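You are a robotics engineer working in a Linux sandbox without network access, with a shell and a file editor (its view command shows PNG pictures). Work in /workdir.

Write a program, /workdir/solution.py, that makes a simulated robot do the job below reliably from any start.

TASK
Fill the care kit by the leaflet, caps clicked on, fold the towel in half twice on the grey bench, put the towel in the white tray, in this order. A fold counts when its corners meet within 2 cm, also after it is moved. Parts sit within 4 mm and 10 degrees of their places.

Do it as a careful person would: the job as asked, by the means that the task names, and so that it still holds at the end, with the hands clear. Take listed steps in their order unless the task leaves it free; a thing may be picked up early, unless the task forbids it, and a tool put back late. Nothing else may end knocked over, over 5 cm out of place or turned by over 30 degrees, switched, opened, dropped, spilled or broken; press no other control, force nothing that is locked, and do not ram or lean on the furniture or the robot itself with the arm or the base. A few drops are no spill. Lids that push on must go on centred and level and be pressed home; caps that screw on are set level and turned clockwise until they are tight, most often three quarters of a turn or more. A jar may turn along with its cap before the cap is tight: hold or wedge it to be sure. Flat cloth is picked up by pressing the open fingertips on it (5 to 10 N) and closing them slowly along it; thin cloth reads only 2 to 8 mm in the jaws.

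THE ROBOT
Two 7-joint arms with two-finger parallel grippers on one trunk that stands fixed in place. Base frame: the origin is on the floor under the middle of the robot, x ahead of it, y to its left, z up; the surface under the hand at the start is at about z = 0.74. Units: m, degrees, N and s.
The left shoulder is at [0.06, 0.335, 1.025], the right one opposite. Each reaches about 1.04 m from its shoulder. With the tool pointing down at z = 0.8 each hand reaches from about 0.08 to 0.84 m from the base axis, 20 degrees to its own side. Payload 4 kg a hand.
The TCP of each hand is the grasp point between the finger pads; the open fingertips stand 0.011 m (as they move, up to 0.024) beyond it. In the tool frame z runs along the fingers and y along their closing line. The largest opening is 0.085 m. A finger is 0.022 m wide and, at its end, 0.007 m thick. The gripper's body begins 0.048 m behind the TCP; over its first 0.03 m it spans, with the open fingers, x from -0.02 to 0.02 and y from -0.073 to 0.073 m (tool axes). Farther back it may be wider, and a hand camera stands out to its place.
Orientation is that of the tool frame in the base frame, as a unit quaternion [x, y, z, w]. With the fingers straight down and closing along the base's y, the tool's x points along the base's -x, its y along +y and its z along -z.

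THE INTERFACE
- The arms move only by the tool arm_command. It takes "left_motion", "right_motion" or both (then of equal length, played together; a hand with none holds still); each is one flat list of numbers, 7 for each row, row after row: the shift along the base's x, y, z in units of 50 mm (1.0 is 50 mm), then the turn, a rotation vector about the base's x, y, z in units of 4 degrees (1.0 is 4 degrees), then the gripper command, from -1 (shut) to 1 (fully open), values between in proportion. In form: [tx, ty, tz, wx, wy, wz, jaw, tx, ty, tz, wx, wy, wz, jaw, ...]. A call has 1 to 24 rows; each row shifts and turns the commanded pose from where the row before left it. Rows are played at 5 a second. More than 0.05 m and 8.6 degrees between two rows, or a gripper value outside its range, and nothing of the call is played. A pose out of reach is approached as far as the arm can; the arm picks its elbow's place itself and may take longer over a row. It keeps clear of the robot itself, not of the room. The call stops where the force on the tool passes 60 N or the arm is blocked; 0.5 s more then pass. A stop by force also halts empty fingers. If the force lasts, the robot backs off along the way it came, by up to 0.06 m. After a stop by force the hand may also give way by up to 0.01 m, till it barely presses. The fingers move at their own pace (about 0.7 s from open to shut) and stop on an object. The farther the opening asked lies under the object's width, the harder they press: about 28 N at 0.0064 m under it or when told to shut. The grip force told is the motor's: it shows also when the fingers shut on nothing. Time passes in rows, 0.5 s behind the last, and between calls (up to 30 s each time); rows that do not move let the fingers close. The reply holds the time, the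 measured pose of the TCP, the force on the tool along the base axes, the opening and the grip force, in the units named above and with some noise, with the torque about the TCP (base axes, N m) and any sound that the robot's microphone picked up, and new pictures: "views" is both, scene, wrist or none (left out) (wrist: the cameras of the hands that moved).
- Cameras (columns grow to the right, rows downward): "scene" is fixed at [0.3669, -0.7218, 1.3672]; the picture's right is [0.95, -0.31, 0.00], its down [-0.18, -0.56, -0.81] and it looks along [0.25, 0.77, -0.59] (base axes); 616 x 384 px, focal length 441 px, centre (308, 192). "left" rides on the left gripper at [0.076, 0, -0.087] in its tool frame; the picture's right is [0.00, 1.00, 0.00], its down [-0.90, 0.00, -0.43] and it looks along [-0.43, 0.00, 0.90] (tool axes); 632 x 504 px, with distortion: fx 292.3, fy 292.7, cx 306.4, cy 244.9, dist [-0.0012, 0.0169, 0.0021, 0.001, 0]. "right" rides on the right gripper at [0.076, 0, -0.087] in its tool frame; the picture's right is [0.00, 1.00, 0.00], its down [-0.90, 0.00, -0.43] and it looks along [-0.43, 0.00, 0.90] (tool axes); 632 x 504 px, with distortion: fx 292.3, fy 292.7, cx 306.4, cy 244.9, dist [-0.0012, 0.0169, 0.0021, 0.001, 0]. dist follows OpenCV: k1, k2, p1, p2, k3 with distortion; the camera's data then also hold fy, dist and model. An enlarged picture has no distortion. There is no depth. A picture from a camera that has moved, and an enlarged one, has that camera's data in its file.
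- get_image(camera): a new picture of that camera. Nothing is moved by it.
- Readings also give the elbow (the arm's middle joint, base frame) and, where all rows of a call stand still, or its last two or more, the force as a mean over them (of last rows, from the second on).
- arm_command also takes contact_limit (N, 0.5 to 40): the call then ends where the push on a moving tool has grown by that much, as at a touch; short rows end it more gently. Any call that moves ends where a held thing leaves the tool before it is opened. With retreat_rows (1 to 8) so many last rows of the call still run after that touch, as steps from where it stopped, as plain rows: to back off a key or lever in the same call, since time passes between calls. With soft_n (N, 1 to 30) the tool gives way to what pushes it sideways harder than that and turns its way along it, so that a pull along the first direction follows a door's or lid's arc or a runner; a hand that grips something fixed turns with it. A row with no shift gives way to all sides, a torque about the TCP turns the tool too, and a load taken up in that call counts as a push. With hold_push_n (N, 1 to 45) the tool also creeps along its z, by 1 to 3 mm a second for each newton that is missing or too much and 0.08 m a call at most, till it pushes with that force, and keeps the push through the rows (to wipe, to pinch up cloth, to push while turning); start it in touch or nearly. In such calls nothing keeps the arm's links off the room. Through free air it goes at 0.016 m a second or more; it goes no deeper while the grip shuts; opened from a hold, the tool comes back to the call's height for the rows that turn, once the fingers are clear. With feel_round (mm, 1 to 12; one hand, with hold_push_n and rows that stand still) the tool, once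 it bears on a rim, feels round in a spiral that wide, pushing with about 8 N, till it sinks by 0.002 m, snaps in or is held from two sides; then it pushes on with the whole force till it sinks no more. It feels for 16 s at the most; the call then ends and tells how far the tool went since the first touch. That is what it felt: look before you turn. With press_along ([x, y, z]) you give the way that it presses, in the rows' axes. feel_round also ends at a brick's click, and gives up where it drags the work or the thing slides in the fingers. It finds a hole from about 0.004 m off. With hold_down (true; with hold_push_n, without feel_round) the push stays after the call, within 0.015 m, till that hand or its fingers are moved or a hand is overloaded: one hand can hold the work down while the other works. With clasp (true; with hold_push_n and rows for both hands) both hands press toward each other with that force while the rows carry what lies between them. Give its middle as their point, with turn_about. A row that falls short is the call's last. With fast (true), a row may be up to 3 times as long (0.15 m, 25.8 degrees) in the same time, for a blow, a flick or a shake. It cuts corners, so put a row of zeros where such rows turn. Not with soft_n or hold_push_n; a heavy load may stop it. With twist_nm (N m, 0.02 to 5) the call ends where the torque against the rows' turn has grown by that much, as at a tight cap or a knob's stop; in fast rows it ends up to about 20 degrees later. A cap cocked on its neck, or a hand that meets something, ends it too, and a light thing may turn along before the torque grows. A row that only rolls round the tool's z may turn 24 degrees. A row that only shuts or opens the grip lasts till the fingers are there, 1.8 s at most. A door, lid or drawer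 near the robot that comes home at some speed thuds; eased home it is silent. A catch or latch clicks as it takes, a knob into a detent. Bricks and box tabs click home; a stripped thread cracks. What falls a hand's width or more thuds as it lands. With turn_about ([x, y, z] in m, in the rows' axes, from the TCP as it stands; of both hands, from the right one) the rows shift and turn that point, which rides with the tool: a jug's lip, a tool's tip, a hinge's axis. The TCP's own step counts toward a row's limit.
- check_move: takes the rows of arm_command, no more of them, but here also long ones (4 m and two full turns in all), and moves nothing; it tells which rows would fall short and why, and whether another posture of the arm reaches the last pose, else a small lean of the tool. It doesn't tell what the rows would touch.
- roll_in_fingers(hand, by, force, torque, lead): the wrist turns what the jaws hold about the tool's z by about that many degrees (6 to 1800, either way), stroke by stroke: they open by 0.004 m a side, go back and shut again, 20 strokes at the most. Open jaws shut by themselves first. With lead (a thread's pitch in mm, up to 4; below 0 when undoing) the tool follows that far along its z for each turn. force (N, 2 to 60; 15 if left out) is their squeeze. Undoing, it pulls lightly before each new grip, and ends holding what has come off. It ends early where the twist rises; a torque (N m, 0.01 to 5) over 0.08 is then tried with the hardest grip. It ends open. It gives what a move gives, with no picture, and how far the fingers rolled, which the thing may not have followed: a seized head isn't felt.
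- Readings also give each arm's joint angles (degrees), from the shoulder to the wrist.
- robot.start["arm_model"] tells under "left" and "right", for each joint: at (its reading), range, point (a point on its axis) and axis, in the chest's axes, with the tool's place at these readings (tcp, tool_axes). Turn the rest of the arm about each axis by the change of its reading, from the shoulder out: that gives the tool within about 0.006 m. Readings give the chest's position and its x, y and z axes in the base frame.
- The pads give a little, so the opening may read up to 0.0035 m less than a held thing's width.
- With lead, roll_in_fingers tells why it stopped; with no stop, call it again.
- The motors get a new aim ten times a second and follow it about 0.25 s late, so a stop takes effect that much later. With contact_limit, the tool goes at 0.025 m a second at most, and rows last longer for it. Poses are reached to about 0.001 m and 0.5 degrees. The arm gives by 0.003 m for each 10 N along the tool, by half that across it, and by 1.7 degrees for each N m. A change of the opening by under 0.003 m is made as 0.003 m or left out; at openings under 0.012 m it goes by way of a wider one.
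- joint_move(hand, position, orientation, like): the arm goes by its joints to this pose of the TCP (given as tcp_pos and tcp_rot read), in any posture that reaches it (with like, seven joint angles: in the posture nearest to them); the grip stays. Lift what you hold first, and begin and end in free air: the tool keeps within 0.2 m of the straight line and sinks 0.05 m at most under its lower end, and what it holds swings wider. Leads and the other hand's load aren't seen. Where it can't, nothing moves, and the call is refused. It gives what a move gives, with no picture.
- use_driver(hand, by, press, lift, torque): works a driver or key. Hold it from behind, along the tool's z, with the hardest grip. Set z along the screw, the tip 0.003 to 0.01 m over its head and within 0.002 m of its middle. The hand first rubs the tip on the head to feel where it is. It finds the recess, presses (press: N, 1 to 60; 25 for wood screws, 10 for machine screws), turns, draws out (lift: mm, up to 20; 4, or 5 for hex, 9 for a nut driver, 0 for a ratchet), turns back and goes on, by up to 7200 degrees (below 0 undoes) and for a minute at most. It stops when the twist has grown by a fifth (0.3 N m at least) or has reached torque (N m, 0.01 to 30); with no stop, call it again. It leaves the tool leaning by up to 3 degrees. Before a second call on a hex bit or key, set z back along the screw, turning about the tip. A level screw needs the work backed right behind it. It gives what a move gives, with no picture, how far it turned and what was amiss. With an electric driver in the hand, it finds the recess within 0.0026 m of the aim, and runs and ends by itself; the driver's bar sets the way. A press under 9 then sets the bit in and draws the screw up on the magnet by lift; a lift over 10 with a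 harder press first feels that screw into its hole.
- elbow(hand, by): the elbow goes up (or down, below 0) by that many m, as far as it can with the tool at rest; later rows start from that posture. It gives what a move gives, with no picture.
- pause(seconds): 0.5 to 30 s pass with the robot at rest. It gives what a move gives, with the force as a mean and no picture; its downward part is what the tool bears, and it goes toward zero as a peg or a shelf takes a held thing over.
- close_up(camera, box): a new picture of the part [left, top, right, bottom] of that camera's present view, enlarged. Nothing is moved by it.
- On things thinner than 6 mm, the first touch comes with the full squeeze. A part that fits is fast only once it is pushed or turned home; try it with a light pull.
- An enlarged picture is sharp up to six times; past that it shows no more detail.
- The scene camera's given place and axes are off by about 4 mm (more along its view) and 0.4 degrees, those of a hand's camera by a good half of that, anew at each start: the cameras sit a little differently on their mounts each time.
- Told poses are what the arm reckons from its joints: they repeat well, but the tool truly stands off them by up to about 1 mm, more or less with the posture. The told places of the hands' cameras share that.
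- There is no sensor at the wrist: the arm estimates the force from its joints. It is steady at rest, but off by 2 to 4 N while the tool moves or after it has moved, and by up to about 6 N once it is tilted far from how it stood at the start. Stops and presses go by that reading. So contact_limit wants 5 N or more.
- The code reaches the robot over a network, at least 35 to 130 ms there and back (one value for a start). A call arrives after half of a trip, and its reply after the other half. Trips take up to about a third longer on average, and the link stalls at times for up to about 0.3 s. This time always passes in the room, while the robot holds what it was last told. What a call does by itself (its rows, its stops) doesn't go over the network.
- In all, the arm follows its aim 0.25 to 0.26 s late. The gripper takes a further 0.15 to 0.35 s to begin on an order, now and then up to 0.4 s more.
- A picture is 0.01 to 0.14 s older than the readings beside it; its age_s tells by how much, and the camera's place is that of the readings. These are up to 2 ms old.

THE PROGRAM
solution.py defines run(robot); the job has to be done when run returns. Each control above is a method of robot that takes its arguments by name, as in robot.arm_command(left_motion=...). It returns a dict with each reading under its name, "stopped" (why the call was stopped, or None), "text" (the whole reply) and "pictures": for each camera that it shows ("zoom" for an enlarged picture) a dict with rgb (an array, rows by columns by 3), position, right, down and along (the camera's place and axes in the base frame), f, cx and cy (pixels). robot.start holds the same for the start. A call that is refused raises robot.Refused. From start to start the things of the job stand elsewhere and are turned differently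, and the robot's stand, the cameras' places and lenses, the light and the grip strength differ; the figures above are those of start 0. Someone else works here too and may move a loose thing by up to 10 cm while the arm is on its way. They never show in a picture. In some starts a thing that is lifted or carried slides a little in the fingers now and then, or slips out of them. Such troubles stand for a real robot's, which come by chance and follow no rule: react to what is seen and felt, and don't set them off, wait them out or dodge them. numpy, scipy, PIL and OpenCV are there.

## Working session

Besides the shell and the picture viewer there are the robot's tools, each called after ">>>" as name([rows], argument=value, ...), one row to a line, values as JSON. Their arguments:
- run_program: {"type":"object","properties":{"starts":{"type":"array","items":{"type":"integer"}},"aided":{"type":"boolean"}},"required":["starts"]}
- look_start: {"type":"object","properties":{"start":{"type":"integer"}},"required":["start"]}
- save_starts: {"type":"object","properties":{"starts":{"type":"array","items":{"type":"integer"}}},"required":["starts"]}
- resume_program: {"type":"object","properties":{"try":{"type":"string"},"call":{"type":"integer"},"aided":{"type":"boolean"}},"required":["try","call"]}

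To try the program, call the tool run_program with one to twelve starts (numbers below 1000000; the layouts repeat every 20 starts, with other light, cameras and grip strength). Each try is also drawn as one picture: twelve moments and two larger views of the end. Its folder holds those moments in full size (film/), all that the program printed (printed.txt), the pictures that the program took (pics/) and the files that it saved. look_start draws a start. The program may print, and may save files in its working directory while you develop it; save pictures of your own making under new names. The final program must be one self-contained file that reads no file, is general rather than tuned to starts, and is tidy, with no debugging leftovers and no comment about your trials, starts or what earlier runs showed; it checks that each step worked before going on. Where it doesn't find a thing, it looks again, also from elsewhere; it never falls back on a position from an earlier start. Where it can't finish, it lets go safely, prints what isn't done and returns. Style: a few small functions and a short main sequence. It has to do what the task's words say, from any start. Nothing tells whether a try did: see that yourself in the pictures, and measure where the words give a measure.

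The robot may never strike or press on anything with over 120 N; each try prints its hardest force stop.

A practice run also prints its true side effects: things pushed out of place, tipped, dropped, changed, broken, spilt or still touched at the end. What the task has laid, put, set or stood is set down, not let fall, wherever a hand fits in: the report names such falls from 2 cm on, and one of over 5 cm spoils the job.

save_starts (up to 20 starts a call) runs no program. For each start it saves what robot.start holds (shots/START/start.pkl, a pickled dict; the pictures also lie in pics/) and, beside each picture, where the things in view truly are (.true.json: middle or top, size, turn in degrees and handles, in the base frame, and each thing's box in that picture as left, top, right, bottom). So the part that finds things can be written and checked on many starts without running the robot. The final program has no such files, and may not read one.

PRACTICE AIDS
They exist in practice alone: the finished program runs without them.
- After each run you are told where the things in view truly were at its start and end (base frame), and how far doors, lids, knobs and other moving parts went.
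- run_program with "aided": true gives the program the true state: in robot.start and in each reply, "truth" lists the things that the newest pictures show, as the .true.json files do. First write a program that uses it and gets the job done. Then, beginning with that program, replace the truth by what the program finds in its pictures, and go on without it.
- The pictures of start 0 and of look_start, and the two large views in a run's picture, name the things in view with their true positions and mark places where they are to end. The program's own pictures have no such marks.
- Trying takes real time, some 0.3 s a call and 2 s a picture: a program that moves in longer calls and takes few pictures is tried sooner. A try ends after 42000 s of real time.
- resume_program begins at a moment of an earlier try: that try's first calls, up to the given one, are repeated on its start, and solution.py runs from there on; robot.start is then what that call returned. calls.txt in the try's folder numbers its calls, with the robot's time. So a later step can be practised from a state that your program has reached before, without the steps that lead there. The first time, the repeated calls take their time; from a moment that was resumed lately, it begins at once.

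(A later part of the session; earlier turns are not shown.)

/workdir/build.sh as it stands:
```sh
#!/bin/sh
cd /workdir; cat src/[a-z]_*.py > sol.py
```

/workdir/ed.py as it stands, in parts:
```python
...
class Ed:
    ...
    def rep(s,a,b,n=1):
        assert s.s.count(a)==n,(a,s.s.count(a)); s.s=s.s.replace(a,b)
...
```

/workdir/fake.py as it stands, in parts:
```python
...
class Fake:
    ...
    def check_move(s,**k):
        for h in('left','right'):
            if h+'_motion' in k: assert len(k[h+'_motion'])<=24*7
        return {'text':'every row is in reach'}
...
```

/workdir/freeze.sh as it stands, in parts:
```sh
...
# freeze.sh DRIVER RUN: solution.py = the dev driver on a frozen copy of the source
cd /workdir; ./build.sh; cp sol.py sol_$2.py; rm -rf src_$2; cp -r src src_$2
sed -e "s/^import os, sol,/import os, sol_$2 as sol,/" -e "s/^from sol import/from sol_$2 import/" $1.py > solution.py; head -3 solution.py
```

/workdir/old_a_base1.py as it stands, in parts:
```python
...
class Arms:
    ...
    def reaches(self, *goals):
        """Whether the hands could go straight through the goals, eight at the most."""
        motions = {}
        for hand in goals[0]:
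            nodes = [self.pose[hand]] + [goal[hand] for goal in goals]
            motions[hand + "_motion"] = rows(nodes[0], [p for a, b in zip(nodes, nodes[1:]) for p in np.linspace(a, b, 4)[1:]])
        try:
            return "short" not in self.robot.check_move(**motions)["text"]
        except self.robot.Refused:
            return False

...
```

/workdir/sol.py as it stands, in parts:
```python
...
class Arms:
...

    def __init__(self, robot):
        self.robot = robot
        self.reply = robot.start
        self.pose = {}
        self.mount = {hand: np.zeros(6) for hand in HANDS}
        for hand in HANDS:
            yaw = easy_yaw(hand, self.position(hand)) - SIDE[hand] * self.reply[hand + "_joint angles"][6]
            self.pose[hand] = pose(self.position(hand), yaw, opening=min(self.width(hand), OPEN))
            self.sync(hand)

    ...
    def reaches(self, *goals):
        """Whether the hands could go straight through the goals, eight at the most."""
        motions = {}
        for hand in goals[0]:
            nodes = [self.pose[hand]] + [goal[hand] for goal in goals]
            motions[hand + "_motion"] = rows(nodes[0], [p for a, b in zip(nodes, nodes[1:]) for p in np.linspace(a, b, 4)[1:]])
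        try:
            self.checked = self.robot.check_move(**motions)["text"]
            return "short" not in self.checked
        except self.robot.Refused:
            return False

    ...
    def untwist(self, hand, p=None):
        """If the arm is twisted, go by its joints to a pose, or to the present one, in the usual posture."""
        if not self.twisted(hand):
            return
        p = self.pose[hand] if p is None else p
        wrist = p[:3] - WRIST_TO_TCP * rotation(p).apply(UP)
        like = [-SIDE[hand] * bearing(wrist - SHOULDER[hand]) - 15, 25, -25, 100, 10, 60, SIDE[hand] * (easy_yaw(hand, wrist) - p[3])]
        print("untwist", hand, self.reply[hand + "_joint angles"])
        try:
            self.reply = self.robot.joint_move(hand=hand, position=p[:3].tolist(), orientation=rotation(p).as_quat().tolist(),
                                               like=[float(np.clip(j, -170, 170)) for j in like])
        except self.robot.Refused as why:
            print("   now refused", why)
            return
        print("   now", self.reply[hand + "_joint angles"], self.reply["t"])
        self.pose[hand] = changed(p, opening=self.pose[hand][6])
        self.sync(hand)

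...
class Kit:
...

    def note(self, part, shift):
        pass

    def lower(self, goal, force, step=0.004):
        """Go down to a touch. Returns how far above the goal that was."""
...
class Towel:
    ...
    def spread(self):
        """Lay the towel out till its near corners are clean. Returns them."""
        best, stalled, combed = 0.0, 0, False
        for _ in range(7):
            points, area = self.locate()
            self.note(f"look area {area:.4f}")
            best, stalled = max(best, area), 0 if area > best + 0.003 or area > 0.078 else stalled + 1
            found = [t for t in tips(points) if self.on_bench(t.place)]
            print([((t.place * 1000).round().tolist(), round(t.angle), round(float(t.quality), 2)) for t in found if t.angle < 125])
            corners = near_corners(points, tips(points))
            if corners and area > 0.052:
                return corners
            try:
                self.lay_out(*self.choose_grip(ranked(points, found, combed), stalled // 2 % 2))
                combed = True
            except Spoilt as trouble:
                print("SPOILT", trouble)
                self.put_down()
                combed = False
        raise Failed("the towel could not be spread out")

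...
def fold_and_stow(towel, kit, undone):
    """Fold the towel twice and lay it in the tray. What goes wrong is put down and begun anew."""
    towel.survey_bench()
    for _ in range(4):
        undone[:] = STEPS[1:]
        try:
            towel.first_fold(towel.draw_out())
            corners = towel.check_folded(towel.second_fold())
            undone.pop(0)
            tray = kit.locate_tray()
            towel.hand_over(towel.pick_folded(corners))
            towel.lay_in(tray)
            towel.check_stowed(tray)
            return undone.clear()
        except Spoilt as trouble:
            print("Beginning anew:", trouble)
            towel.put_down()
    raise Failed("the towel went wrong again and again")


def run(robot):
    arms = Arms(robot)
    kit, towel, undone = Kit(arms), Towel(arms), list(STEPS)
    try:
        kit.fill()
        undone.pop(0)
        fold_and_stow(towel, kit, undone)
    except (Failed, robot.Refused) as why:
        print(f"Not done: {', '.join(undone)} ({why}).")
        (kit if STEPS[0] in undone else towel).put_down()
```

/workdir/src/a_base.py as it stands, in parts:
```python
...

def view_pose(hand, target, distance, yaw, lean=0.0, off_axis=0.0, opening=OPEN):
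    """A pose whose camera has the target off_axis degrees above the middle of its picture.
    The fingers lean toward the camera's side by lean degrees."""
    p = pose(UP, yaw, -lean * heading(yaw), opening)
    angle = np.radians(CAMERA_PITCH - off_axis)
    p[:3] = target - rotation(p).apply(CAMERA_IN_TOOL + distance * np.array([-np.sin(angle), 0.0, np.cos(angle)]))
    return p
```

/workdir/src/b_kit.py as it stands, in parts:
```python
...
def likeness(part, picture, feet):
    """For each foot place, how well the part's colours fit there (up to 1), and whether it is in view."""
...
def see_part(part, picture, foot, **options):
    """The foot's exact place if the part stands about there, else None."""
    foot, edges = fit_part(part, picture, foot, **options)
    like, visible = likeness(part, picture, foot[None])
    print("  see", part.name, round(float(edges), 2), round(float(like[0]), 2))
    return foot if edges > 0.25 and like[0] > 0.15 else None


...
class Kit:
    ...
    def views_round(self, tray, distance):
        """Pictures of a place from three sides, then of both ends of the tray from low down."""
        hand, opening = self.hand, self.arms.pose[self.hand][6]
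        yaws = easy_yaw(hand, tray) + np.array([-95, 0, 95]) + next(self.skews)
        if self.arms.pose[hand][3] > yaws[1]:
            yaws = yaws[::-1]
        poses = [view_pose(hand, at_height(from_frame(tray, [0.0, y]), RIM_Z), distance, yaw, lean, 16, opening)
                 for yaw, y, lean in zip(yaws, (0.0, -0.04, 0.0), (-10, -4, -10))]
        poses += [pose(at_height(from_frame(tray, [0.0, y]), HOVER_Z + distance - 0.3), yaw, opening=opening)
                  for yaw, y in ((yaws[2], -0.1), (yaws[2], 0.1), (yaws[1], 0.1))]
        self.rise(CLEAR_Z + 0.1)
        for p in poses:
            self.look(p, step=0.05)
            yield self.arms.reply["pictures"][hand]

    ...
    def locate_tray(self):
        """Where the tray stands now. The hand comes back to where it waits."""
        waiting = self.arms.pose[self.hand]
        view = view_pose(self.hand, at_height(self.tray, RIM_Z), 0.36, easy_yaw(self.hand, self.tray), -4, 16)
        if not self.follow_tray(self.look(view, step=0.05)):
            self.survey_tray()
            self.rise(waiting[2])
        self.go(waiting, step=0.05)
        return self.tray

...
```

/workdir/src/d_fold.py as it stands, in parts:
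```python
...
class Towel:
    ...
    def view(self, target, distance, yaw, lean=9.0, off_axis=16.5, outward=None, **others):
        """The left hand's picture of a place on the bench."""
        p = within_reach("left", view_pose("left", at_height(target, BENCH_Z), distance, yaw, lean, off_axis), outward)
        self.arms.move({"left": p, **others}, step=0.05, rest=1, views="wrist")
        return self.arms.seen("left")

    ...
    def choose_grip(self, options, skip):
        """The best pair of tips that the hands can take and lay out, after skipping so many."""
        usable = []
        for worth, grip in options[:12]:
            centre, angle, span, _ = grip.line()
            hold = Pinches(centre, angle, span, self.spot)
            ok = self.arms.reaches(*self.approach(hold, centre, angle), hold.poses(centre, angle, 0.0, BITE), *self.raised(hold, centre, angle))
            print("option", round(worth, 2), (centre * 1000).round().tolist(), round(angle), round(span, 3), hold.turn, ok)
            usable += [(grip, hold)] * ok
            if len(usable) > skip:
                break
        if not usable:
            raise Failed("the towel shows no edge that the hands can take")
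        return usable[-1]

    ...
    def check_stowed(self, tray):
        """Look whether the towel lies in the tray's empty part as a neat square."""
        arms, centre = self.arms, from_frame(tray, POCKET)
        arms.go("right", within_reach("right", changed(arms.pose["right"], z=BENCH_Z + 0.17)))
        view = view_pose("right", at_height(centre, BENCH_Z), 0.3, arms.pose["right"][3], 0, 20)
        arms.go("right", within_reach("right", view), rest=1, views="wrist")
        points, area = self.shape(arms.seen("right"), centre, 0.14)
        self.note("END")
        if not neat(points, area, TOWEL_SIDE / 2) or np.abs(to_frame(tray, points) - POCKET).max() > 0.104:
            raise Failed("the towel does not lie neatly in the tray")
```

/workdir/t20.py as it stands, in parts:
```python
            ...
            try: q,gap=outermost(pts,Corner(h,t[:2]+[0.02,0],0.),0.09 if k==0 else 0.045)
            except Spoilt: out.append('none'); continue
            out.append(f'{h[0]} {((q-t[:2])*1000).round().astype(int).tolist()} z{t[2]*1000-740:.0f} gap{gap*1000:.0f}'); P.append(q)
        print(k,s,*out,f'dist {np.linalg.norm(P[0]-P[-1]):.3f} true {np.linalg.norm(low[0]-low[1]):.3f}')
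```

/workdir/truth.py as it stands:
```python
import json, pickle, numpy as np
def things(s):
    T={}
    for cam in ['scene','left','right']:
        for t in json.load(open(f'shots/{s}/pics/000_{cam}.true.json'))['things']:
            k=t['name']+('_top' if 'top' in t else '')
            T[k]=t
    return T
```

```bash
cd /workdir; cat > make_final.py <<'E'
"""sol.py without the development lines -> final.py"""
import re, subprocess, ast, sys
subprocess.run('./build.sh')
s=open('sol.py').read()
s=s.replace('''    def note(self, part, shift):
        pass

''','')
s=s.replace('''            self.checked = self.robot.check_move(**motions)["text"]
            return "short" not in self.checked
''','''            return "short" not in self.robot.check_move(**motions)["text"]
''')
s=s.replace('except self.robot.Refused as why:\n            print("   now refused", why)\n','except self.robot.Refused:\n')
s=s.replace('except Spoilt as trouble:\n                print("SPOILT", trouble)\n','except Spoilt:\n')
keep=('Not done','Beginning anew')
s=''.join(l for l in s.splitlines(True) if not(re.match(r'\s*(print\(|self\.note\()',l) and not any(k in l for k in keep)))
tree=ast.parse(s)
for f in ast.walk(tree):
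    if isinstance(f,ast.FunctionDef):
        st={n.id for n in ast.walk(f) if isinstance(n,ast.Name) and isinstance(n.ctx,ast.Store)}
        ld={n.id for n in ast.walk(f) if isinstance(n,ast.Name) and isinstance(n.ctx,ast.Load)}
        un=(st|{a.arg for a in f.args.args})-ld-{'_','self'}
        if un: print('unused in',f.name,un)
names=[n.name for n in ast.walk(tree) if isinstance(n,(ast.FunctionDef,ast.ClassDef))]+[t.id for n in tree.body if isinstance(n,ast.Assign) for u in n.targets for t in ast.walk(u) if isinstance(t,ast.Name)]
print('never used:',[n for n in names if len(re.findall(r'\b'+n+r'\b',s))<2 and n not in('run','__init__')])
open('final.py','w').write(s); print(len(s.splitlines()),'lines; longest',max(map(len,s.splitlines())))
E
python3 make_final.py; python3 smoke_towel.py exp_towel19 0 11 15 7 18 2>&1 | tail -30 | cut -c1-200; cat fake.py | head -80
```

```text
unused in view_pose {'hand'}
unused in see_part {'visible'}
unused in choose_grip {'worth'}
never used: []
1741 lines; longest 154
0 136 288 {} GAPS {'tip': 0.028, 'rightgrip': 0.021, 'offered': 0.014, 'combed': 0.014, 'right off': 0.014, 'both': 0.016} LOW {'look area 0.0471l': -0.004, 'look area 0.0471r': -0.004, 'pressedl': -0
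11 138 296 {} GAPS {'tip': 0.028, 'rightgrip': 0.021, 'offered': 0.014, 'combed': 0.014, 'right off': 0.014, 'both': 0.016} LOW {'look area 0.0471l': -0.004, 'look area 0.0471r': -0.004, 'pressedl': -
15 138 297 {} GAPS {'tip': 0.028, 'rightgrip': 0.021, 'offered': 0.014, 'combed': 0.014, 'right off': 0.014, 'both': 0.016} LOW {'look area 0.0473l': -0.004, 'look area 0.0473r': -0.004, 'pressedl': -
7 138 294 {} GAPS {'tip': 0.028, 'rightgrip': 0.021, 'offered': 0.014, 'combed': 0.014, 'right off': 0.014, 'both': 0.016} LOW {'look area 0.0471l': -0.004, 'look area 0.0471r': -0.004, 'pressedl': -0
18 137 292 {} GAPS {'tip': 0.028, 'rightgrip': 0.021, 'offered': 0.014, 'combed': 0.014, 'right off': 0.014, 'both': 0.016} LOW {'look area 0.0471l': -0.004, 'look area 0.0471r': -0.004, 'pressedl': -
"""Kinematic stand-in for smoke tests: python3 fake.py START"""
import sys,os,pickle,json,runpy,numpy as np,copy
from scipy.spatial.transform import Rotation as R
class Fake:
    class Refused(Exception): pass
    def __init__(s,n):
        s.start=pickle.load(open(f'/workdir/shots/{n}/start.pkl','rb'))
        s.start['truth']=[t for c in('scene','left','right') for t in json.load(open(f'/workdir/shots/{n}/pics/000_{c}.true.json'))['things']]
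        s.r={k:v for k,v in s.start.items() if k!='arm_model'}; s.r['stopped']=None; s.n=0
    def arm_command(s,**k):
        r=dict(s.r); s.n+=1
        for h in('left','right'):
            if h+'_motion' not in k: continue
            rows=np.array(k[h+'_motion']).reshape(-1,7); assert 1<=len(rows)<=24
            lim=3 if k.get('fast') else 1
            p=np.array(r[h+'_tcp_pos']); q=R.from_quat(r[h+'_tcp_rot'])
            for w in rows:
                assert np.linalg.norm(w[:3])<=lim*1.0001 and np.linalg.norm(w[3:6])*4<=lim*8.6 and abs(w[6])<=1,w
                p=p+w[:3]*.05; q=R.from_rotvec(w[3:6]*4,degrees=True)*q
            r[h+'_tcp_pos']=p.round(4).tolist(); r[h+'_tcp_rot']=q.as_quat().tolist(); r[h+'_gripper_width']=max((w[6]+1)/2*.085,.0016)
        r['t']+=len(rows)*.2+.5; s.r=r; return r
    def check_move(s,**k):
        for h in('left','right'):
            if h+'_motion' in k: assert len(k[h+'_motion'])<=24*7
        return {'text':'every row is in reach'}
    def joint_move(s,hand,position,orientation,like):
        s.r=dict(s.r); s.r[hand+'_tcp_pos']=position; s.r[hand+'_tcp_rot']=orientation; return s.r
    def pause(s,seconds): return s.r
    def elbow(s,**k): return s.r
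    def get_image(s,camera): return {'pictures':{camera:s.start['pictures'][camera]},'truth':s.start['truth'],'text':''}
    def close_up(s,camera,box): return {'pictures':{'zoom':s.start['pictures'][camera]},'truth':s.start['truth'],'text':''}
if __name__=='__main__':
    n=int(sys.argv[1]); os.makedirs(f'/tmp/fake_start{n}',exist_ok=True); os.chdir(f'/tmp/fake_start{n}')
    f=Fake(n); runpy.run_path('/workdir/solution.py')['run'](f); print('calls',f.n,'t',f.r['t'])
```

```bash
cd /workdir; python3 - <<'E'
from ed import Ed
with Ed('src/a_base.py') as e: e.rep('def view_pose(hand, target','def view_pose(target')
with Ed('src/b_kit.py') as e:
    e.rep('view_pose(hand, at_height','view_pose(at_height'); e.rep('view_pose(self.hand, at_height','view_pose(at_height')
    e.rep('like, visible = likeness(part, picture, foot[None])','like = likeness(part, picture, foot[None])[0]')
with Ed('src/d_fold.py') as e:
    e.rep('view_pose("left", at_height','view_pose(at_height'); e.rep('view_pose("right", at_height','view_pose(at_height')
    e.rep('for worth, grip in options[:12]:','for _, grip in options[:12]:'); e.rep('print("option", round(worth, 2), ','print("option", round(_, 2), ')
E
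grep -n "view_pose(" src/*.py | cut -c1-120; python3 make_final.py; python3 smoke_towel.py exp_towel19 0 2>&1 | tail -3 | cut -c1-100; cp final.py solution.py; cp final.py final_063.py; rm -rf src_063; cp -r src src_063; timeout 300 python3 fake.py 0 | tail -3
```

```text
src/a_base.py:380:def view_pose(target, distance, yaw, lean=0.0, off_axis=0.0, opening=OPEN):
src/b_kit.py:276:        poses = [view_pose(at_height(from_frame(tray, [0.0, y]), RIM_Z), distance, yaw, lean, 16, openi
src/b_kit.py:333:        view = view_pose(at_height(self.tray, RIM_Z), 0.36, easy_yaw(self.hand, self.tray), -4, 16)
src/d_fold.py:76:        p = within_reach("left", view_pose(at_height(target, BENCH_Z), distance, yaw, lean, off_axis), 
src/d_fold.py:590:        view = view_pose(at_height(centre, BENCH_Z), 0.3, arms.pose["right"][3], 0, 20)
never used: []
1741 lines; longest 154
    print("option", round(_, 2), (centre * 1000).round().tolist(), round(angle), round(span, 3), hol
                    ~~~~~^^^^^^
TypeError: type numpy.ndarray doesn't define __round__ method
Not done: fill the kit, fold the towel twice, put the towel in the tray (the mist bottle is not in its place).
calls 58 t 109.19999999999999
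```

```bash
cd /workdir; sed -i 's/print("option", round(_, 2), /print("option", /' src/d_fold.py; python3 make_final.py; python3 smoke_towel.py exp_towel19 0 2>&1 | tail -3 | cut -c1-100; cp final.py solution.py; cp final.py final_063.py; rm -rf src_063; cp -r src src_063; grep -c "print(" solution.py
```

```text
never used: []
1741 lines; longest 154
0 136 288 {} GAPS {'tip': 0.028, 'rightgrip': 0.021, 'offered': 0.014, 'combed': 0.014, 'right off':
2
```

>>> run_program(starts=[300,301,303,304,306,307,310,315,316,317,318,319])

```text
start 300: the program ran to its end; ended at 712 s after 303 calls; force stops 0; side effects: none; picture: runs/063_start300/film.png
truly, at the start (base frame, m): white tray middle [0.571, -0.221, 0.751], turned 165.0 degrees; lens mist bottle middle [0.512, -0.21, 0.781], turned 165.0 degrees; black dust blower middle [0.622, -0.237, 0.79], turned 165.0 degrees; anti-fog dropper middle [0.643, -0.18, 0.774], turned 165.0 degrees; seal grease pot middle [0.585, -0.165, 0.761], turned 165.0 degrees; purple lens brush middle [0.527, -0.15, 0.773], turned 165.0 degrees; yellow swab tube middle [0.563, -0.223, 0.775], turned 165.0 degrees; blue mist cap middle [0.664, -0.128, 0.756], turned 165.0 degrees; green dropper cap middle [0.534, -0.094, 0.754], turned 165.0 degrees; orange grease lid middle [0.618, -0.116, 0.749], turned 165.0 degrees; purple brush cap middle [0.573, -0.104, 0.757], turned 165.0 degrees; towel middle [0.605, 0.154, 0.766], its own corners [[0.695, 0.095, 0.742], [0.683, 0.203, 0.741], [0.529, 0.182, 0.741], [0.552, 0.093, 0.741]], 29% lying open; grey bench top [0.748, -0.236, 0.74], turned 90.0 degrees; white tray top [0.585, -0.168, 0.744], turned 165.0 degrees; care kit leaflet middle [0.873,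 -0.117, 0.873], turned -89.0 degrees
truly, at the end (base frame, m): white tray middle [0.571, -0.221, 0.751], turned 165.0 degrees; lens mist bottle middle [0.602, -0.358, 0.783], turned 166.0 degrees; black dust blower middle [0.54, -0.341, 0.792], turned 166.0 degrees; anti-fog dropper middle [0.478, -0.324, 0.776], turned 165.0 degrees; seal grease pot middle [0.616, -0.305, 0.763], turned 171.0 degrees; purple lens brush middle [0.554, -0.287, 0.775], turned 165.0 degrees; yellow swab tube middle [0.491, -0.273, 0.777], turned 165.0 degrees; blue mist cap middle [0.602, -0.358, 0.812], turned 158.0 degrees; green dropper cap middle [0.478, -0.324, 0.8], turned 166.0 degrees; orange grease lid middle [0.616, -0.305, 0.78], turned 167.0 degrees; purple brush cap middle [0.554, -0.287, 0.795], turned 166.0 degrees; towel middle [0.582, -0.172, 0.756], its own corners [[0.539, -0.083, 0.748], [0.539, -0.084, 0.75], [0.537, -0.085, 0.751], [0.544, -0.085, 0.745]], 25% lying open; grey bench top [0.748, -0.236, 0.74], turned 90.0 degrees; white tray top [0.585, -0.168, 0.744], turned 165.0 degrees; care kit leaflet middle [0.873, -0.117, 0.873], turned -89.0 degrees

start 301: the program ran to its end; ended at 624 s after 274 calls; force stops 0; side effects: none; picture: runs/063_start301/film.png
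truly, at the start (base frame, m): white tray middle [0.536, -0.372, 0.751], turned 1.0 degrees; lens mist bottle middle [0.596, -0.367, 0.781], turned 1.0 degrees; black dust blower middle [0.482, -0.37, 0.79], turned 1.0 degrees; anti-fog dropper middle [0.477, -0.43, 0.774], turned 1.0 degrees; seal grease pot middle [0.537, -0.43, 0.761], turned 1.0 degrees; purple lens brush middle [0.597, -0.429, 0.773], turned 1.0 degrees; yellow swab tube middle [0.543, -0.368, 0.775], turned 1.0 degrees; blue mist cap middle [0.471, -0.486, 0.756], turned 1.0 degrees; green dropper cap middle [0.605, -0.485, 0.754], turned 1.0 degrees; orange grease lid middle [0.518, -0.486, 0.749], turned 1.0 degrees; purple brush cap middle [0.565, -0.486, 0.757], turned 1.0 degrees; towel middle [0.494, 0.056, 0.768], its own corners [[0.596, 0.022, 0.742], [0.56, 0.118, 0.741], [0.413, 0.06, 0.742], [0.461, -0.016, 0.741]], 29% lying open; grey bench top [0.648, -0.286, 0.74], turned 90.0 degrees; white tray top [0.537, -0.427, 0.744], turned 1.0 degrees; care kit leaflet middle [0.772, -0.202, 0.873], turned -91.0 degrees
truly, at the end (base frame, m): white tray middle [0.536, -0.372, 0.751], turned 0.0 degrees; lens mist bottle middle [0.47, -0.249, 0.783], turned 1.0 degrees; black dust blower middle [0.535, -0.249, 0.792], turned 0.0 degrees; anti-fog dropper middle [0.599, -0.248, 0.776], turned 1.0 degrees; seal grease pot middle [0.471, -0.302, 0.763], turned 2.0 degrees; purple lens brush middle [0.536, -0.303, 0.775], turned 1.0 degrees; yellow swab tube middle [0.599, -0.301, 0.777], turned -1.0 degrees; blue mist cap middle [0.47, -0.249, 0.812], turned 1.0 degrees; green dropper cap middle [0.599, -0.248, 0.8], turned 0.0 degrees; orange grease lid middle [0.471, -0.302,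 0.78], turned 0.0 degrees; purple brush cap middle [0.536, -0.303, 0.795], turned -1.0 degrees; towel middle [0.545, -0.422, 0.751], its own corners [[0.462, -0.358, 0.75], [0.467, -0.361, 0.756], [0.473, -0.362, 0.755], [0.472, -0.361, 0.745]], 27% lying open; grey bench top [0.648, -0.286, 0.74], turned 90.0 degrees; white tray top [0.536, -0.427, 0.744], turned 0.0 degrees; care kit leaflet middle [0.772, -0.202, 0.873], turned -91.0 degrees

start 303: the program ran to its end; ended at 597 s after 268 calls; force stops 0; side effects: none; picture: runs/063_start303/film.png
truly, at the start (base frame, m): white tray middle [0.532, -0.418, 0.751], turned -14.0 degrees; lens mist bottle middle [0.591, -0.428, 0.781], turned -14.0 degrees; black dust blower middle [0.48, -0.403, 0.79], turned -14.0 degrees; anti-fog dropper middle [0.46, -0.46, 0.774], turned -14.0 degrees; seal grease pot middle [0.518, -0.474, 0.761], turned -14.0 degrees; purple lens brush middle [0.577, -0.489, 0.773], turned -14.0 degrees; yellow swab tube middle [0.54, -0.416, 0.775], turned -14.0 degrees; blue mist cap middle [0.441, -0.513, 0.756], turned -14.0 degrees; green dropper cap middle [0.571, -0.545, 0.754], turned -14.0 degrees; orange grease lid middle [0.487, -0.524, 0.749], turned -14.0 degrees; purple brush cap middle [0.532, -0.535, 0.757], turned -14.0 degrees; towel middle [0.608, 0.062, 0.767], its own corners [[0.701, 0.018, 0.741], [0.673, 0.116, 0.741], [0.528, 0.081, 0.741], [0.565, -0.004, 0.741]], 29% lying open; grey bench top [0.748, -0.336, 0.74], turned 90.0 degrees; white tray top [0.519, -0.471, 0.744], turned -14.0 degrees; teal t-shirt middle [0.757, -0.856, 0.772], its own corners (two of the hem, then the upper outer ends) [[0.743, -0.771, 0.742],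 [0.761, -0.848, 0.741], [0.659, -0.904, 0.741], [0.831, -0.799, 0.741]], the middle of its top edge [0.729, -0.946, 0.742], 21% lying open
truly, at the end (base frame, m): white tray middle [0.532, -0.418, 0.751], turned -14.0 degrees; lens mist bottle middle [0.5, -0.283, 0.783], turned -14.0 degrees; black dust blower middle [0.561, -0.298, 0.792], turned -13.0 degrees; anti-fog dropper middle [0.625, -0.312, 0.776], turned -14.0 degrees; seal grease pot middle [0.487, -0.334, 0.763], turned -14.0 degrees; purple lens brush middle [0.549, -0.351, 0.775], turned -14.0 degrees; yellow swab tube middle [0.611, -0.364, 0.777], turned -14.0 degrees; blue mist cap middle [0.5, -0.283, 0.812], turned -14.0 degrees; green dropper cap middle [0.625, -0.312, 0.8], turned -14.0 degrees; orange grease lid middle [0.487, -0.334, 0.78], turned -14.0 degrees; purple brush cap middle [0.549, -0.351, 0.795], turned -14.0 degrees; towel middle [0.522, -0.467, 0.756], its own corners [[0.438, -0.514, 0.762], [0.446, -0.504, 0.765], [0.44, -0.515, 0.766], [0.446, -0.518, 0.749]], 25% lying open; grey bench top [0.748, -0.336, 0.74], turned 90.0 degrees; white tray top [0.519, -0.471, 0.744], turned -14.0 degrees

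start 304: the program ran to its end; ended at 589 s after 255 calls; force stops 0; side effects: none; picture: runs/063_start304/film.png
truly, at the start (base frame, m): white tray middle [0.471, -0.333, 0.751], turned -21.0 degrees; lens mist bottle middle [0.529, -0.351, 0.781], turned -21.0 degrees; black dust blower middle [0.421, -0.312, 0.79], turned -21.0 degrees; anti-fog dropper middle [0.394, -0.365, 0.774], turned -21.0 degrees; seal grease pot middle [0.45, -0.387, 0.761], turned -21.0 degrees; purple lens brush middle [0.506, -0.409, 0.773], turned -21.0 degrees; yellow swab tube middle [0.479, -0.332, 0.775], turned -21.0 degrees; blue mist cap middle [0.369, -0.415, 0.756], turned -21.0 degrees; green dropper cap middle [0.494, -0.464, 0.754], turned -21.0 degrees; orange grease lid middle [0.412, -0.432, 0.749], turned -21.0 degrees; purple brush cap middle [0.456, -0.449, 0.757], turned -21.0 degrees; towel middle [0.496, 0.055, 0.766], its own corners [[0.594, 0.018, 0.742], [0.575, 0.106, 0.741], [0.416, 0.062, 0.742], [0.464, -0.017, 0.741]], 29% lying open; grey bench top [0.698, -0.286, 0.74], turned 90.0 degrees; white tray top [0.451, -0.384, 0.744], turned -21.0 degrees; teal t-shirt middle [0.708, -0.806, 0.772], its own corners (two of the hem, then the upper outer ends) [[0.693, -0.72, 0.742], [0.711, -0.797, 0.741], [0.609, -0.854, 0.741], [0.782, -0.749, 0.741]], the middle of its top edge [0.68, -0.895, 0.742], 21% lying open
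truly, at the end (base frame, m): white tray middle [0.471, -0.333, 0.751], turned -21.0 degrees; lens mist bottle middle [0.456, -0.194, 0.783], turned -22.0 degrees; black dust blower middle [0.517, -0.217, 0.792], turned -19.0 degrees; anti-fog dropper middle [0.575, -0.241, 0.776], turned -20.0 degrees; seal grease pot middle [0.436, -0.243, 0.763], turned -21.0 degrees; purple lens brush middle [0.497, -0.27, 0.775], turned -20.0 degrees; yellow swab tube middle [0.555, -0.291, 0.777], turned -21.0 degrees; blue mist cap middle [0.456, -0.194, 0.812], turned -21.0 degrees; green dropper cap middle [0.575, -0.241, 0.8], turned -21.0 degrees; orange grease lid middle [0.436, -0.243, 0.78], turned -21.0 degrees; purple brush cap middle [0.497, -0.27, 0.795], turned -22.0 degrees; towel middle [0.457, -0.384, 0.753], its own corners [[0.363, -0.427, 0.747], [0.368, -0.429, 0.748], [0.377, -0.43, 0.751], [0.374, -0.428, 0.745]], 25% lying open; grey bench top [0.698, -0.286, 0.74], turned 90.0 degrees; white tray top [0.451, -0.384, 0.744], turned -21.0 degrees

start 306: the program ran to its end; ended at 583 s after 259 calls; force stops 0; side effects: none; picture: runs/063_start306/film.png
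truly, at the start (base frame, m): white tray middle [0.565, -0.218, 0.751], turned -14.0 degrees; lens mist bottle middle [0.624, -0.229, 0.781], turned -14.0 degrees; black dust blower middle [0.513, -0.203, 0.79], turned -14.0 degrees; anti-fog dropper middle [0.493, -0.259, 0.774], turned -14.0 degrees; seal grease pot middle [0.551, -0.274, 0.761], turned -14.0 degrees; purple lens brush middle [0.609, -0.289, 0.773], turned -14.0 degrees; yellow swab tube middle [0.573, -0.216, 0.775], turned -14.0 degrees; blue mist cap middle [0.473, -0.312, 0.756], turned -14.0 degrees; green dropper cap middle [0.603, -0.345, 0.754], turned -14.0 degrees; orange grease lid middle [0.519, -0.324, 0.749], turned -14.0 degrees; purple brush cap middle [0.564, -0.335, 0.757], turned -14.0 degrees; towel middle [0.511, 0.222, 0.769], its own corners [[0.609, 0.171, 0.744], [0.582, 0.27, 0.741], [0.433, 0.236, 0.742], [0.469, 0.169, 0.741]], 29% lying open; grey bench top [0.748, -0.186, 0.74], turned 90.0 degrees; white tray top [0.552, -0.271, 0.744], turned -14.0 degrees; care kit leaflet middle [0.868, -0.064, 0.873], turned -91.0 degrees
truly, at the end (base frame, m): white tray middle [0.565, -0.218, 0.751], turned -14.0 degrees; lens mist bottle middle [0.535, -0.082, 0.783], turned -14.0 degrees; black dust blower middle [0.597, -0.099, 0.792], turned -13.0 degrees; anti-fog dropper middle [0.659, -0.113, 0.776], turned -14.0 degrees; seal grease pot middle [0.52, -0.133, 0.763], turned -16.0 degrees; purple lens brush middle [0.583, -0.151, 0.775], turned -13.0 degrees; yellow swab tube middle [0.644, -0.165, 0.777], turned -14.0 degrees; blue mist cap middle [0.535, -0.082, 0.812], turned -16.0 degrees; green dropper cap middle [0.659, -0.113, 0.8], turned -14.0 degrees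; orange grease lid middle [0.52, -0.133, 0.78], turned -14.0 degrees; purple brush cap middle [0.583, -0.151, 0.795], turned -14.0 degrees; towel middle [0.547, -0.264, 0.752], its own corners [[0.462, -0.297, 0.763], [0.476, -0.318, 0.768], [0.473, -0.314, 0.77], [0.488, -0.311, 0.75]], 26% lying open; grey bench top [0.748, -0.186, 0.74], turned 90.0 degrees; white tray top [0.552, -0.271, 0.744], turned -14.0 degrees; care kit leaflet middle [0.868, -0.064, 0.873], turned -91.0 degrees

start 307: the program ran to its end; ended at 635 s after 272 calls; force stops 0; side effects: none; picture: runs/063_start307/film.png
truly, at the start (base frame, m): white tray middle [0.628, -0.425, 0.751], turned 75.0 degrees; lens mist bottle middle [0.639, -0.366, 0.781], turned 75.0 degrees; black dust blower middle [0.613, -0.477, 0.79], turned 75.0 degrees; anti-fog dropper middle [0.669, -0.497, 0.774], turned 75.0 degrees; seal grease pot middle [0.684, -0.439, 0.761], turned 75.0 degrees; purple lens brush middle [0.699, -0.381, 0.773], turned 75.0 degrees; yellow swab tube middle [0.626, -0.417, 0.775], turned 75.0 degrees; blue mist cap middle [0.722, -0.517, 0.756], turned 75.0 degrees; green dropper cap middle [0.756, -0.388, 0.754], turned 75.0 degrees; orange grease lid middle [0.734, -0.472, 0.749], turned 75.0 degrees; purple brush cap middle [0.746, -0.426, 0.757], turned 75.0 degrees; towel middle [0.546, 0.017, 0.77], its own corners [[0.637, -0.041, 0.745], [0.622, 0.064, 0.741], [0.468, 0.04, 0.742], [0.494, -0.046, 0.741]], 28% lying open; grey bench top [0.798, -0.386, 0.74], turned 90.0 degrees; white tray top [0.681, -0.439, 0.744], turned 75.0 degrees
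truly, at the end (base frame, m): white tray middle [0.626, -0.423, 0.751], turned 76.0 degrees; black dust blower middle [0.507, -0.393, 0.792], turned 63.0 degrees; anti-fog dropper middle [0.52, -0.331, 0.776], turned 74.0 degrees; yellow swab tube middle [0.574, -0.345, 0.777], turned 76.0 degrees; green dropper cap middle [0.52, -0.331, 0.8], turned 76.0 degrees; towel middle [0.675, -0.439, 0.75], its own corners [[0.765, -0.389, 0.749], [0.766, -0.391, 0.757], [0.756, -0.385, 0.756], [0.761, -0.394, 0.745]], 26% lying open; grey bench top [0.798, -0.386, 0.74], turned 90.0 degrees; white tray top [0.679, -0.436, 0.744], turned 76.0 degrees; care kit leaflet middle [0.918, -0.25, 0.873], turned -90.0 degrees

start 310: the program ran to its end; ended at 898 s after 395 calls; force stops 0; side effects: none; picture: runs/063_start310/film.png
truly, at the start (base frame, m): white tray middle [0.36, -0.478, 0.751], turned 17.0 degrees; lens mist bottle middle [0.416, -0.456, 0.781], turned 17.0 degrees; black dust blower middle [0.308, -0.492, 0.79], turned 17.0 degrees; anti-fog dropper middle [0.32, -0.551, 0.774], turned 17.0 degrees; seal grease pot middle [0.377, -0.533, 0.761], turned 17.0 degrees; purple lens brush middle [0.435, -0.516, 0.773], turned 17.0 degrees; yellow swab tube middle [0.366, -0.472, 0.775], turned 17.0 degrees; blue mist cap middle [0.33, -0.606, 0.756], turned 17.0 degrees; green dropper cap middle [0.459, -0.567, 0.754], turned 17.0 degrees; orange grease lid middle [0.375, -0.592, 0.749], turned 17.0 degrees; purple brush cap middle [0.42, -0.579, 0.757], turned 17.0 degrees; towel middle [0.396, -0.045, 0.769], its own corners [[0.502, -0.065, 0.744], [0.443, 0.029, 0.741], [0.315, -0.055, 0.741], [0.375, -0.122, 0.741]],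 28% lying open; grey bench top [0.598, -0.386, 0.74], turned 90.0 degrees; white tray top [0.376, -0.53, 0.744], turned 17.0 degrees; care kit leaflet middle [0.721, -0.253, 0.873], turned -98.0 degrees
truly, at the end (base frame, m): white tray middle [0.36, -0.478, 0.751], turned 17.0 degrees; lens mist bottle middle [0.263, -0.377, 0.783], turned 22.0 degrees; black dust blower middle [0.324, -0.359, 0.792], turned 17.0 degrees; anti-fog dropper middle [0.385, -0.34, 0.776], turned 18.0 degrees; seal grease pot middle [0.277, -0.429, 0.763], turned 17.0 degrees; purple lens brush middle [0.34, -0.413, 0.775], turned 18.0 degrees; yellow swab tube middle [0.401, -0.392, 0.777], turned 17.0 degrees; blue mist cap middle [0.263, -0.377, 0.812], turned 10.0 degrees; green dropper cap middle [0.385, -0.34, 0.8], turned 6.0 degrees; orange grease lid middle [0.277, -0.429, 0.78], turned 8.0 degrees; purple brush cap middle [0.34, -0.413, 0.795], turned 15.0 degrees; towel middle [0.379, -0.53, 0.754], its own corners [[0.326, -0.61, 0.76], [0.332, -0.608, 0.747], [0.329, -0.607, 0.773], [0.334, -0.607, 0.767]], 25% lying open; white tray top [0.376, -0.53, 0.744], turned 17.0 degrees
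Beginning anew: the left hand did not get the towel's edge

start 315: the program ran to its end; ended at 675 s after 290 calls; force stops 0; side effects: none; picture: runs/063_start315/film.png
truly, at the start (base frame, m): white tray middle [0.511, -0.341, 0.751], turned -175.0 degrees; lens mist bottle middle [0.452, -0.35, 0.781], turned -175.0 degrees; black dust blower middle [0.565, -0.338, 0.79], turned -175.0 degrees; anti-fog dropper middle [0.566, -0.278, 0.774], turned -175.0 degrees; seal grease pot middle [0.506, -0.283, 0.761], turned -175.0 degrees; purple lens brush middle [0.447, -0.288, 0.773], turned -175.0 degrees; yellow swab tube middle [0.504, -0.345, 0.775], turned -175.0 degrees; blue mist cap middle [0.568, -0.222, 0.756], turned -175.0 degrees; green dropper cap middle [0.434, -0.233, 0.754], turned -175.0 degrees; orange grease lid middle [0.521, -0.226, 0.749], turned -175.0 degrees; purple brush cap middle [0.474, -0.229, 0.757], turned -175.0 degrees; towel middle [0.483, 0.056, 0.769], its own corners [[0.567, -0.013, 0.741], [0.558, 0.096, 0.741], [0.41, 0.082, 0.742], [0.431, 0.009, 0.741]], 29% lying open; grey bench top [0.648, -0.336, 0.74], turned 90.0 degrees; white tray top [0.507, -0.286, 0.744], turned -175.0 degrees; care kit leaflet middle [0.773, -0.239, 0.873], turned -85.0 degrees
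truly, at the end (base frame, m): white tray middle [0.511, -0.341, 0.751], turned -175.0 degrees; lens mist bottle middle [0.584, -0.459, 0.783], turned -172.0 degrees; black dust blower middle [0.522, -0.464, 0.792], turned -175.0 degrees; anti-fog dropper middle [0.457, -0.469, 0.776], turned -177.0 degrees; seal grease pot middle [0.581, -0.406, 0.763], turned -174.0 degrees; purple lens brush middle [0.518, -0.41, 0.775], turned -176.0 degrees; yellow swab tube middle [0.453, -0.416, 0.777], turned -175.0 degrees; blue mist cap middle [0.584, -0.459, 0.812], turned -175.0 degrees; green dropper cap middle [0.457, -0.469, 0.8], turned -179.0 degrees; orange grease lid middle [0.581, -0.406, 0.78], turned -176.0 degrees; purple brush cap middle [0.518, -0.41, 0.795], turned -175.0 degrees; towel middle [0.504, -0.285, 0.751], its own corners [[0.566, -0.203, 0.751], [0.566, -0.207, 0.756], [0.563, -0.21, 0.755], [0.556, -0.206, 0.745]], 26% lying open; grey bench top [0.648, -0.336, 0.74], turned 90.0 degrees; white tray top [0.507, -0.286, 0.744], turned -175.0 degrees; care kit leaflet middle [0.773, -0.239, 0.873], turned -85.0 degrees

start 316: the program ran to its end; ended at 587 s after 261 calls; force stops 0; side effects: none; picture: runs/063_start316/film.png
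truly, at the start (base frame, m): white tray middle [0.538, -0.286, 0.751], turned -148.0 degrees; lens mist bottle middle [0.49, -0.321, 0.781], turned -148.0 degrees; black dust blower middle [0.585, -0.259, 0.79], turned -148.0 degrees; anti-fog dropper middle [0.559, -0.205, 0.774], turned -148.0 degrees; seal grease pot middle [0.508, -0.237, 0.761], turned -148.0 degrees; purple lens brush middle [0.457, -0.269, 0.773], turned -148.0 degrees; yellow swab tube middle [0.535, -0.293, 0.775], turned -148.0 degrees; blue mist cap middle [0.534, -0.154, 0.756], turned -148.0 degrees; green dropper cap middle [0.42, -0.225, 0.754], turned -148.0 degrees; orange grease lid middle [0.494, -0.179, 0.749], turned -148.0 degrees; purple brush cap middle [0.454, -0.204, 0.757], turned -148.0 degrees; towel middle [0.635, 0.043, 0.769], its own corners [[0.728, -0.009, 0.744], [0.707, 0.091, 0.741], [0.554, 0.055, 0.742], [0.591, -0.024, 0.741]], 28% lying open; grey bench top [0.748, -0.336, 0.74], turned 90.0 degrees; white tray top [0.509, -0.239, 0.744], turned -148.0 degrees
truly, at the end (base frame, m): white tray middle [0.533, -0.291, 0.751], turned -146.0 degrees; lens mist bottle middle [0.656, -0.357, 0.783], turned -144.0 degrees; black dust blower middle [0.602, -0.393, 0.792], turned -146.0 degrees; anti-fog dropper middle [0.55, -0.429, 0.776], turned -146.0 degrees; seal grease pot middle [0.624, -0.313, 0.763], turned -146.0 degrees; purple lens brush middle [0.571, -0.346, 0.775], turned -145.0 degrees; yellow swab tube middle [0.519, -0.386, 0.777], turned -145.0 degrees; blue mist cap middle [0.656, -0.357, 0.812], turned -143.0 degrees; green dropper cap middle [0.55, -0.429, 0.8], turned -146.0 degrees; orange grease lid middle [0.624, -0.313, 0.78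], turned -147.0 degrees; purple brush cap middle [0.571, -0.346, 0.795], turned -145.0 degrees; towel middle [0.502, -0.235, 0.756], its own corners [[0.399, -0.232, 0.768], [0.411, -0.228, 0.775], [0.415, -0.23, 0.772], [0.414, -0.232, 0.749]], 24% lying open; grey bench top [0.748, -0.336, 0.74], turned 90.0 degrees; white tray top [0.502, -0.245, 0.744], turned -146.0 degrees; care kit leaflet middle [0.868, -0.2, 0.873], turned -90.0 degrees

start 317: the program ran to its end; ended at 915 s after 373 calls; force stops 0; side effects: none; picture: runs/063_start317/film.png
truly, at the start (base frame, m): white tray middle [0.55, -0.323, 0.751], turned 31.0 degrees; lens mist bottle middle [0.599, -0.288, 0.781], turned 31.0 degrees; black dust blower middle [0.503, -0.349, 0.79], turned 31.0 degrees; anti-fog dropper middle [0.529, -0.404, 0.774], turned 31.0 degrees; seal grease pot middle [0.58, -0.372, 0.761], turned 31.0 degrees; purple lens brush middle [0.632, -0.341, 0.773], turned 31.0 degrees; yellow swab tube middle [0.554, -0.316, 0.775], turned 31.0 degrees; blue mist cap middle [0.553, -0.454, 0.756], turned 31.0 degrees; green dropper cap middle [0.667, -0.385, 0.754], turned 31.0 degrees; orange grease lid middle [0.593, -0.43, 0.749], turned 31.0 degrees; purple brush cap middle [0.633, -0.406, 0.757], turned 31.0 degrees; towel middle [0.6, 0.142, 0.771], its own corners [[0.697, 0.094, 0.744], [0.667, 0.192, 0.741], [0.521, 0.15, 0.742], [0.561, 0.069, 0.741]], 28% lying open; grey bench top [0.748, -0.236, 0.74], turned 90.0 degrees; white tray top [0.579, -0.37, 0.744], turned 31.0 degrees
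truly, at the end (base frame, m): white tray middle [0.545, -0.322, 0.751], turned 32.0 degrees; lens mist bottle middle [0.425, -0.252, 0.783], turned 42.0 degrees; black dust blower middle [0.478, -0.217, 0.792], turned 36.0 degrees; anti-fog dropper middle [0.534, -0.183, 0.776], turned 32.0 degrees; seal grease pot middle [0.454, -0.298, 0.763], turned 42.0 degrees; purple lens brush middle [0.508, -0.264, 0.775], turned 49.0 degrees; yellow swab tube middle [0.562, -0.228, 0.777], turned 34.0 degrees; blue mist cap middle [0.425, -0.252, 0.812], turned 30.0 degrees; green dropper cap middle [0.534, -0.183, 0.8], turned 20.0 degrees; orange grease lid middle [0.454, -0.298, 0.78], turned 36.0 degrees; purple brush cap middle [0.508, -0.264, 0.795], turned 32.0 degrees; towel middle [0.584, -0.364, 0.751], its own corners [[0.491, -0.342, 0.763], [0.494, -0.34, 0.753], [0.486, -0.346, 0.749], [0.495, -0.333, 0.745]], 26% lying open; grey bench top [0.748, -0.236, 0.74], turned 90.0 degrees; white tray top [0.574, -0.369, 0.744], turned 32.0 degrees; care kit leaflet middle [0.872, -0.126, 0.873], turned -99.0 degrees
Beginning anew: the corners are not clean

start 318: the program ran to its end; ended at 594 s after 263 calls; force stops 0; side effects: none; picture: runs/063_start318/film.png
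truly, at the start (base frame, m): white tray middle [0.531, -0.253, 0.751], turned -8.0 degrees; lens mist bottle middle [0.591, -0.258, 0.781], turned -8.0 degrees; black dust blower middle [0.478, -0.243, 0.79], turned -8.0 degrees; anti-fog dropper middle [0.463, -0.301, 0.774], turned -8.0 degrees; seal grease pot middle [0.523, -0.31, 0.761], turned -8.0 degrees; purple lens brush middle [0.582, -0.319, 0.773], turned -8.0 degrees; yellow swab tube middle [0.539, -0.25, 0.775], turned -8.0 degrees; blue mist cap middle [0.449, -0.356, 0.756], turned -8.0 degrees; green dropper cap middle [0.582, -0.376, 0.754], turned -8.0 degrees; orange grease lid middle [0.495, -0.363, 0.749], turned -8.0 degrees; purple brush cap middle [0.542, -0.37, 0.757], turned -8.0 degrees; towel middle [0.437, 0.196, 0.77], its own corners [[0.532, 0.142, 0.745], [0.509, 0.238, 0.741], [0.358, 0.21, 0.742], [0.391, 0.128, 0.741]], 29% lying open; grey bench top [0.648, -0.186, 0.74], turned 90.0 degrees; white tray top [0.523, -0.307, 0.744], turned -8.0 degrees; care kit leaflet middle [0.773, -0.064, 0.873], turned -88.0 degrees; teal t-shirt middle [0.658, -0.706, 0.772], its own corners (two of the hem, then the upper outer ends) [[0.643, -0.62, 0.742], [0.661, -0.697, 0.741], [0.559, -0.754, 0.741], [0.732, -0.649, 0.741]], the middle of its top edge [0.63, -0.796, 0.742], 21% lying open
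truly, at the end (base frame, m): white tray middle [0.531, -0.253, 0.751], turned -8.0 degrees; lens mist bottle middle [0.485, -0.12, 0.783], turned -11.0 degrees; black dust blower middle [0.549, -0.129, 0.792], turned -8.0 degrees; anti-fog dropper middle [0.613, -0.139, 0.776], turned -8.0 degrees; seal grease pot middle [0.479, -0.173, 0.763], turned -8.0 degrees; purple lens brush middle [0.542, -0.184, 0.775], turned -8.0 degrees; yellow swab tube middle [0.604, -0.194, 0.777], turned -12.0 degrees; blue mist cap middle [0.485, -0.12, 0.812], turned -9.0 degrees; green dropper cap middle [0.613, -0.139, 0.8], turned -7.0 degrees; orange grease lid middle [0.479, -0.173, 0.78], turned -7.0 degrees; purple brush cap middle [0.542, -0.184, 0.795], turned -8.0 degrees; towel middle [0.522, -0.305, 0.755], its own corners [[0.442, -0.365, 0.749], [0.449, -0.368, 0.756], [0.457, -0.369, 0.751], [0.443, -0.357, 0.745]], 24% lying open; grey bench top [0.648, -0.186, 0.74], turned 90.0 degrees; white tray top [0.523, -0.307, 0.744], turned -8.0 degrees; care kit leaflet middle [0.773, -0.064, 0.873], turned -88.0 degrees

start 319: the program ran to its end; ended at 587 s after 258 calls; force stops 0; side effects: none; picture: runs/063_start319/film.png
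truly, at the start (base frame, m): white tray middle [0.488, -0.366, 0.751], turned -21.0 degrees; lens mist bottle middle [0.546, -0.383, 0.781], turned -21.0 degrees; black dust blower middle [0.438, -0.345, 0.79], turned -21.0 degrees; anti-fog dropper middle [0.411, -0.399, 0.774], turned -21.0 degrees; seal grease pot middle [0.467, -0.42, 0.761], turned -21.0 degrees; purple lens brush middle [0.524, -0.441, 0.773], turned -21.0 degrees; yellow swab tube middle [0.496, -0.365, 0.775], turned -21.0 degrees; blue mist cap middle [0.386, -0.449, 0.756], turned -21.0 degrees; green dropper cap middle [0.511, -0.497, 0.754], turned -21.0 degrees; orange grease lid middle [0.43, -0.466, 0.749], turned -21.0 degrees; purple brush cap middle [0.474, -0.482, 0.757], turned -21.0 degrees; towel middle [0.466, 0.15, 0.767], its own corners [[0.542, 0.08, 0.746], [0.562, 0.176, 0.741], [0.392, 0.19, 0.741], [0.406, 0.098, 0.741]], 29% lying open; grey bench top [0.648, -0.286, 0.74], turned 90.0 degrees; white tray top [0.469, -0.417, 0.744], turned -21.0 degrees
truly, at the end (base frame, m): white tray middle [0.488, -0.366, 0.751], turned -21.0 degrees; lens mist bottle middle [0.472, -0.228, 0.783], turned -20.0 degrees; black dust blower middle [0.532, -0.251, 0.792], turned -21.0 degrees; anti-fog dropper middle [0.593, -0.273, 0.776], turned -21.0 degrees; seal grease pot middle [0.455, -0.277, 0.763], turned -21.0 degrees; purple lens brush middle [0.512, -0.302, 0.775], turned -20.0 degrees; yellow swab tube middle [0.573, -0.322, 0.777], turned -21.0 degrees; blue mist cap middle [0.472, -0.228, 0.812], turned -21.0 degrees; green dropper cap middle [0.593, -0.273, 0.8], turned -21.0 degrees; orange grease lid middle [0.455, -0.277, 0.78], turned -21.0 degrees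; purple brush cap middle [0.512, -0.302, 0.795], turned -20.0 degrees; towel middle [0.473, -0.415, 0.755], its own corners [[0.379, -0.455, 0.747], [0.383, -0.456, 0.749], [0.389, -0.458, 0.75], [0.382, -0.449, 0.745]], 25% lying open; grey bench top [0.648, -0.286, 0.74], turned 90.0 degrees; white tray top [0.469, -0.417, 0.744], turned -21.0 degrees; care kit leaflet middle [0.77, -0.181, 0.873], turned -95.0 degrees
```

```bash
cd /workdir; ls runs/063_start316/film runs/063_start316/pics | tail -40; cat mont.py
```

```text
210_left.json
210_left.png
216_right.json
216_right.png
217_zoom.json
217_zoom.png
218_right.json
218_right.png
219_zoom.json
219_zoom.png
226_left.json
226_left.png
232_left.json
232_left.png
245_left.json
245_left.png
245_right.json
245_right.png
246_left.json
246_left.png
246_right.json
246_right.png
251_left.json
251_left.png
251_right.json
251_right.png
252_left.json
252_left.png
259_left.json
259_left.png
260_left.json
260_left.png
271_left.json
271_left.png
272_right.json
272_right.png
279_left.json
279_left.png
305_right.json
305_right.png
import cv2, numpy as np, sys
def mont(ims, cols, scale=1.0, labels=None):
    ims=[cv2.resize(i,None,fx=scale,fy=scale,interpolation=cv2.INTER_AREA if scale<1 else cv2.INTER_CUBIC) for i in ims]
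    h=max(i.shape[0] for i in ims); w=max(i.shape[1] for i in ims)
    rows=(len(ims)+cols-1)//cols
    out=np.zeros((rows*h,cols*w,3),np.uint8)
    for k,i in enumerate(ims):
        if i.ndim==2: i=cv2.cvtColor(i,cv2.COLOR_GRAY2BGR)
        r,c=divmod(k,cols)
        out[r*h:r*h+i.shape[0],c*w:c*w+i.shape[1]]=i
        if labels: cv2.putText(out,str(labels[k]),(c*w+4,r*h+16),0,0.55,(0,0,255),2)
    return out
if __name__=='__main__':
    out=sys.argv[1]; cols=int(sys.argv[2]); sc=float(sys.argv[3]); fs=sys.argv[4:]
    cv2.imwrite(out,mont([cv2.imread(f) for f in fs],cols,sc,[f.split('/')[-1][:-4] for f in fs]))
```

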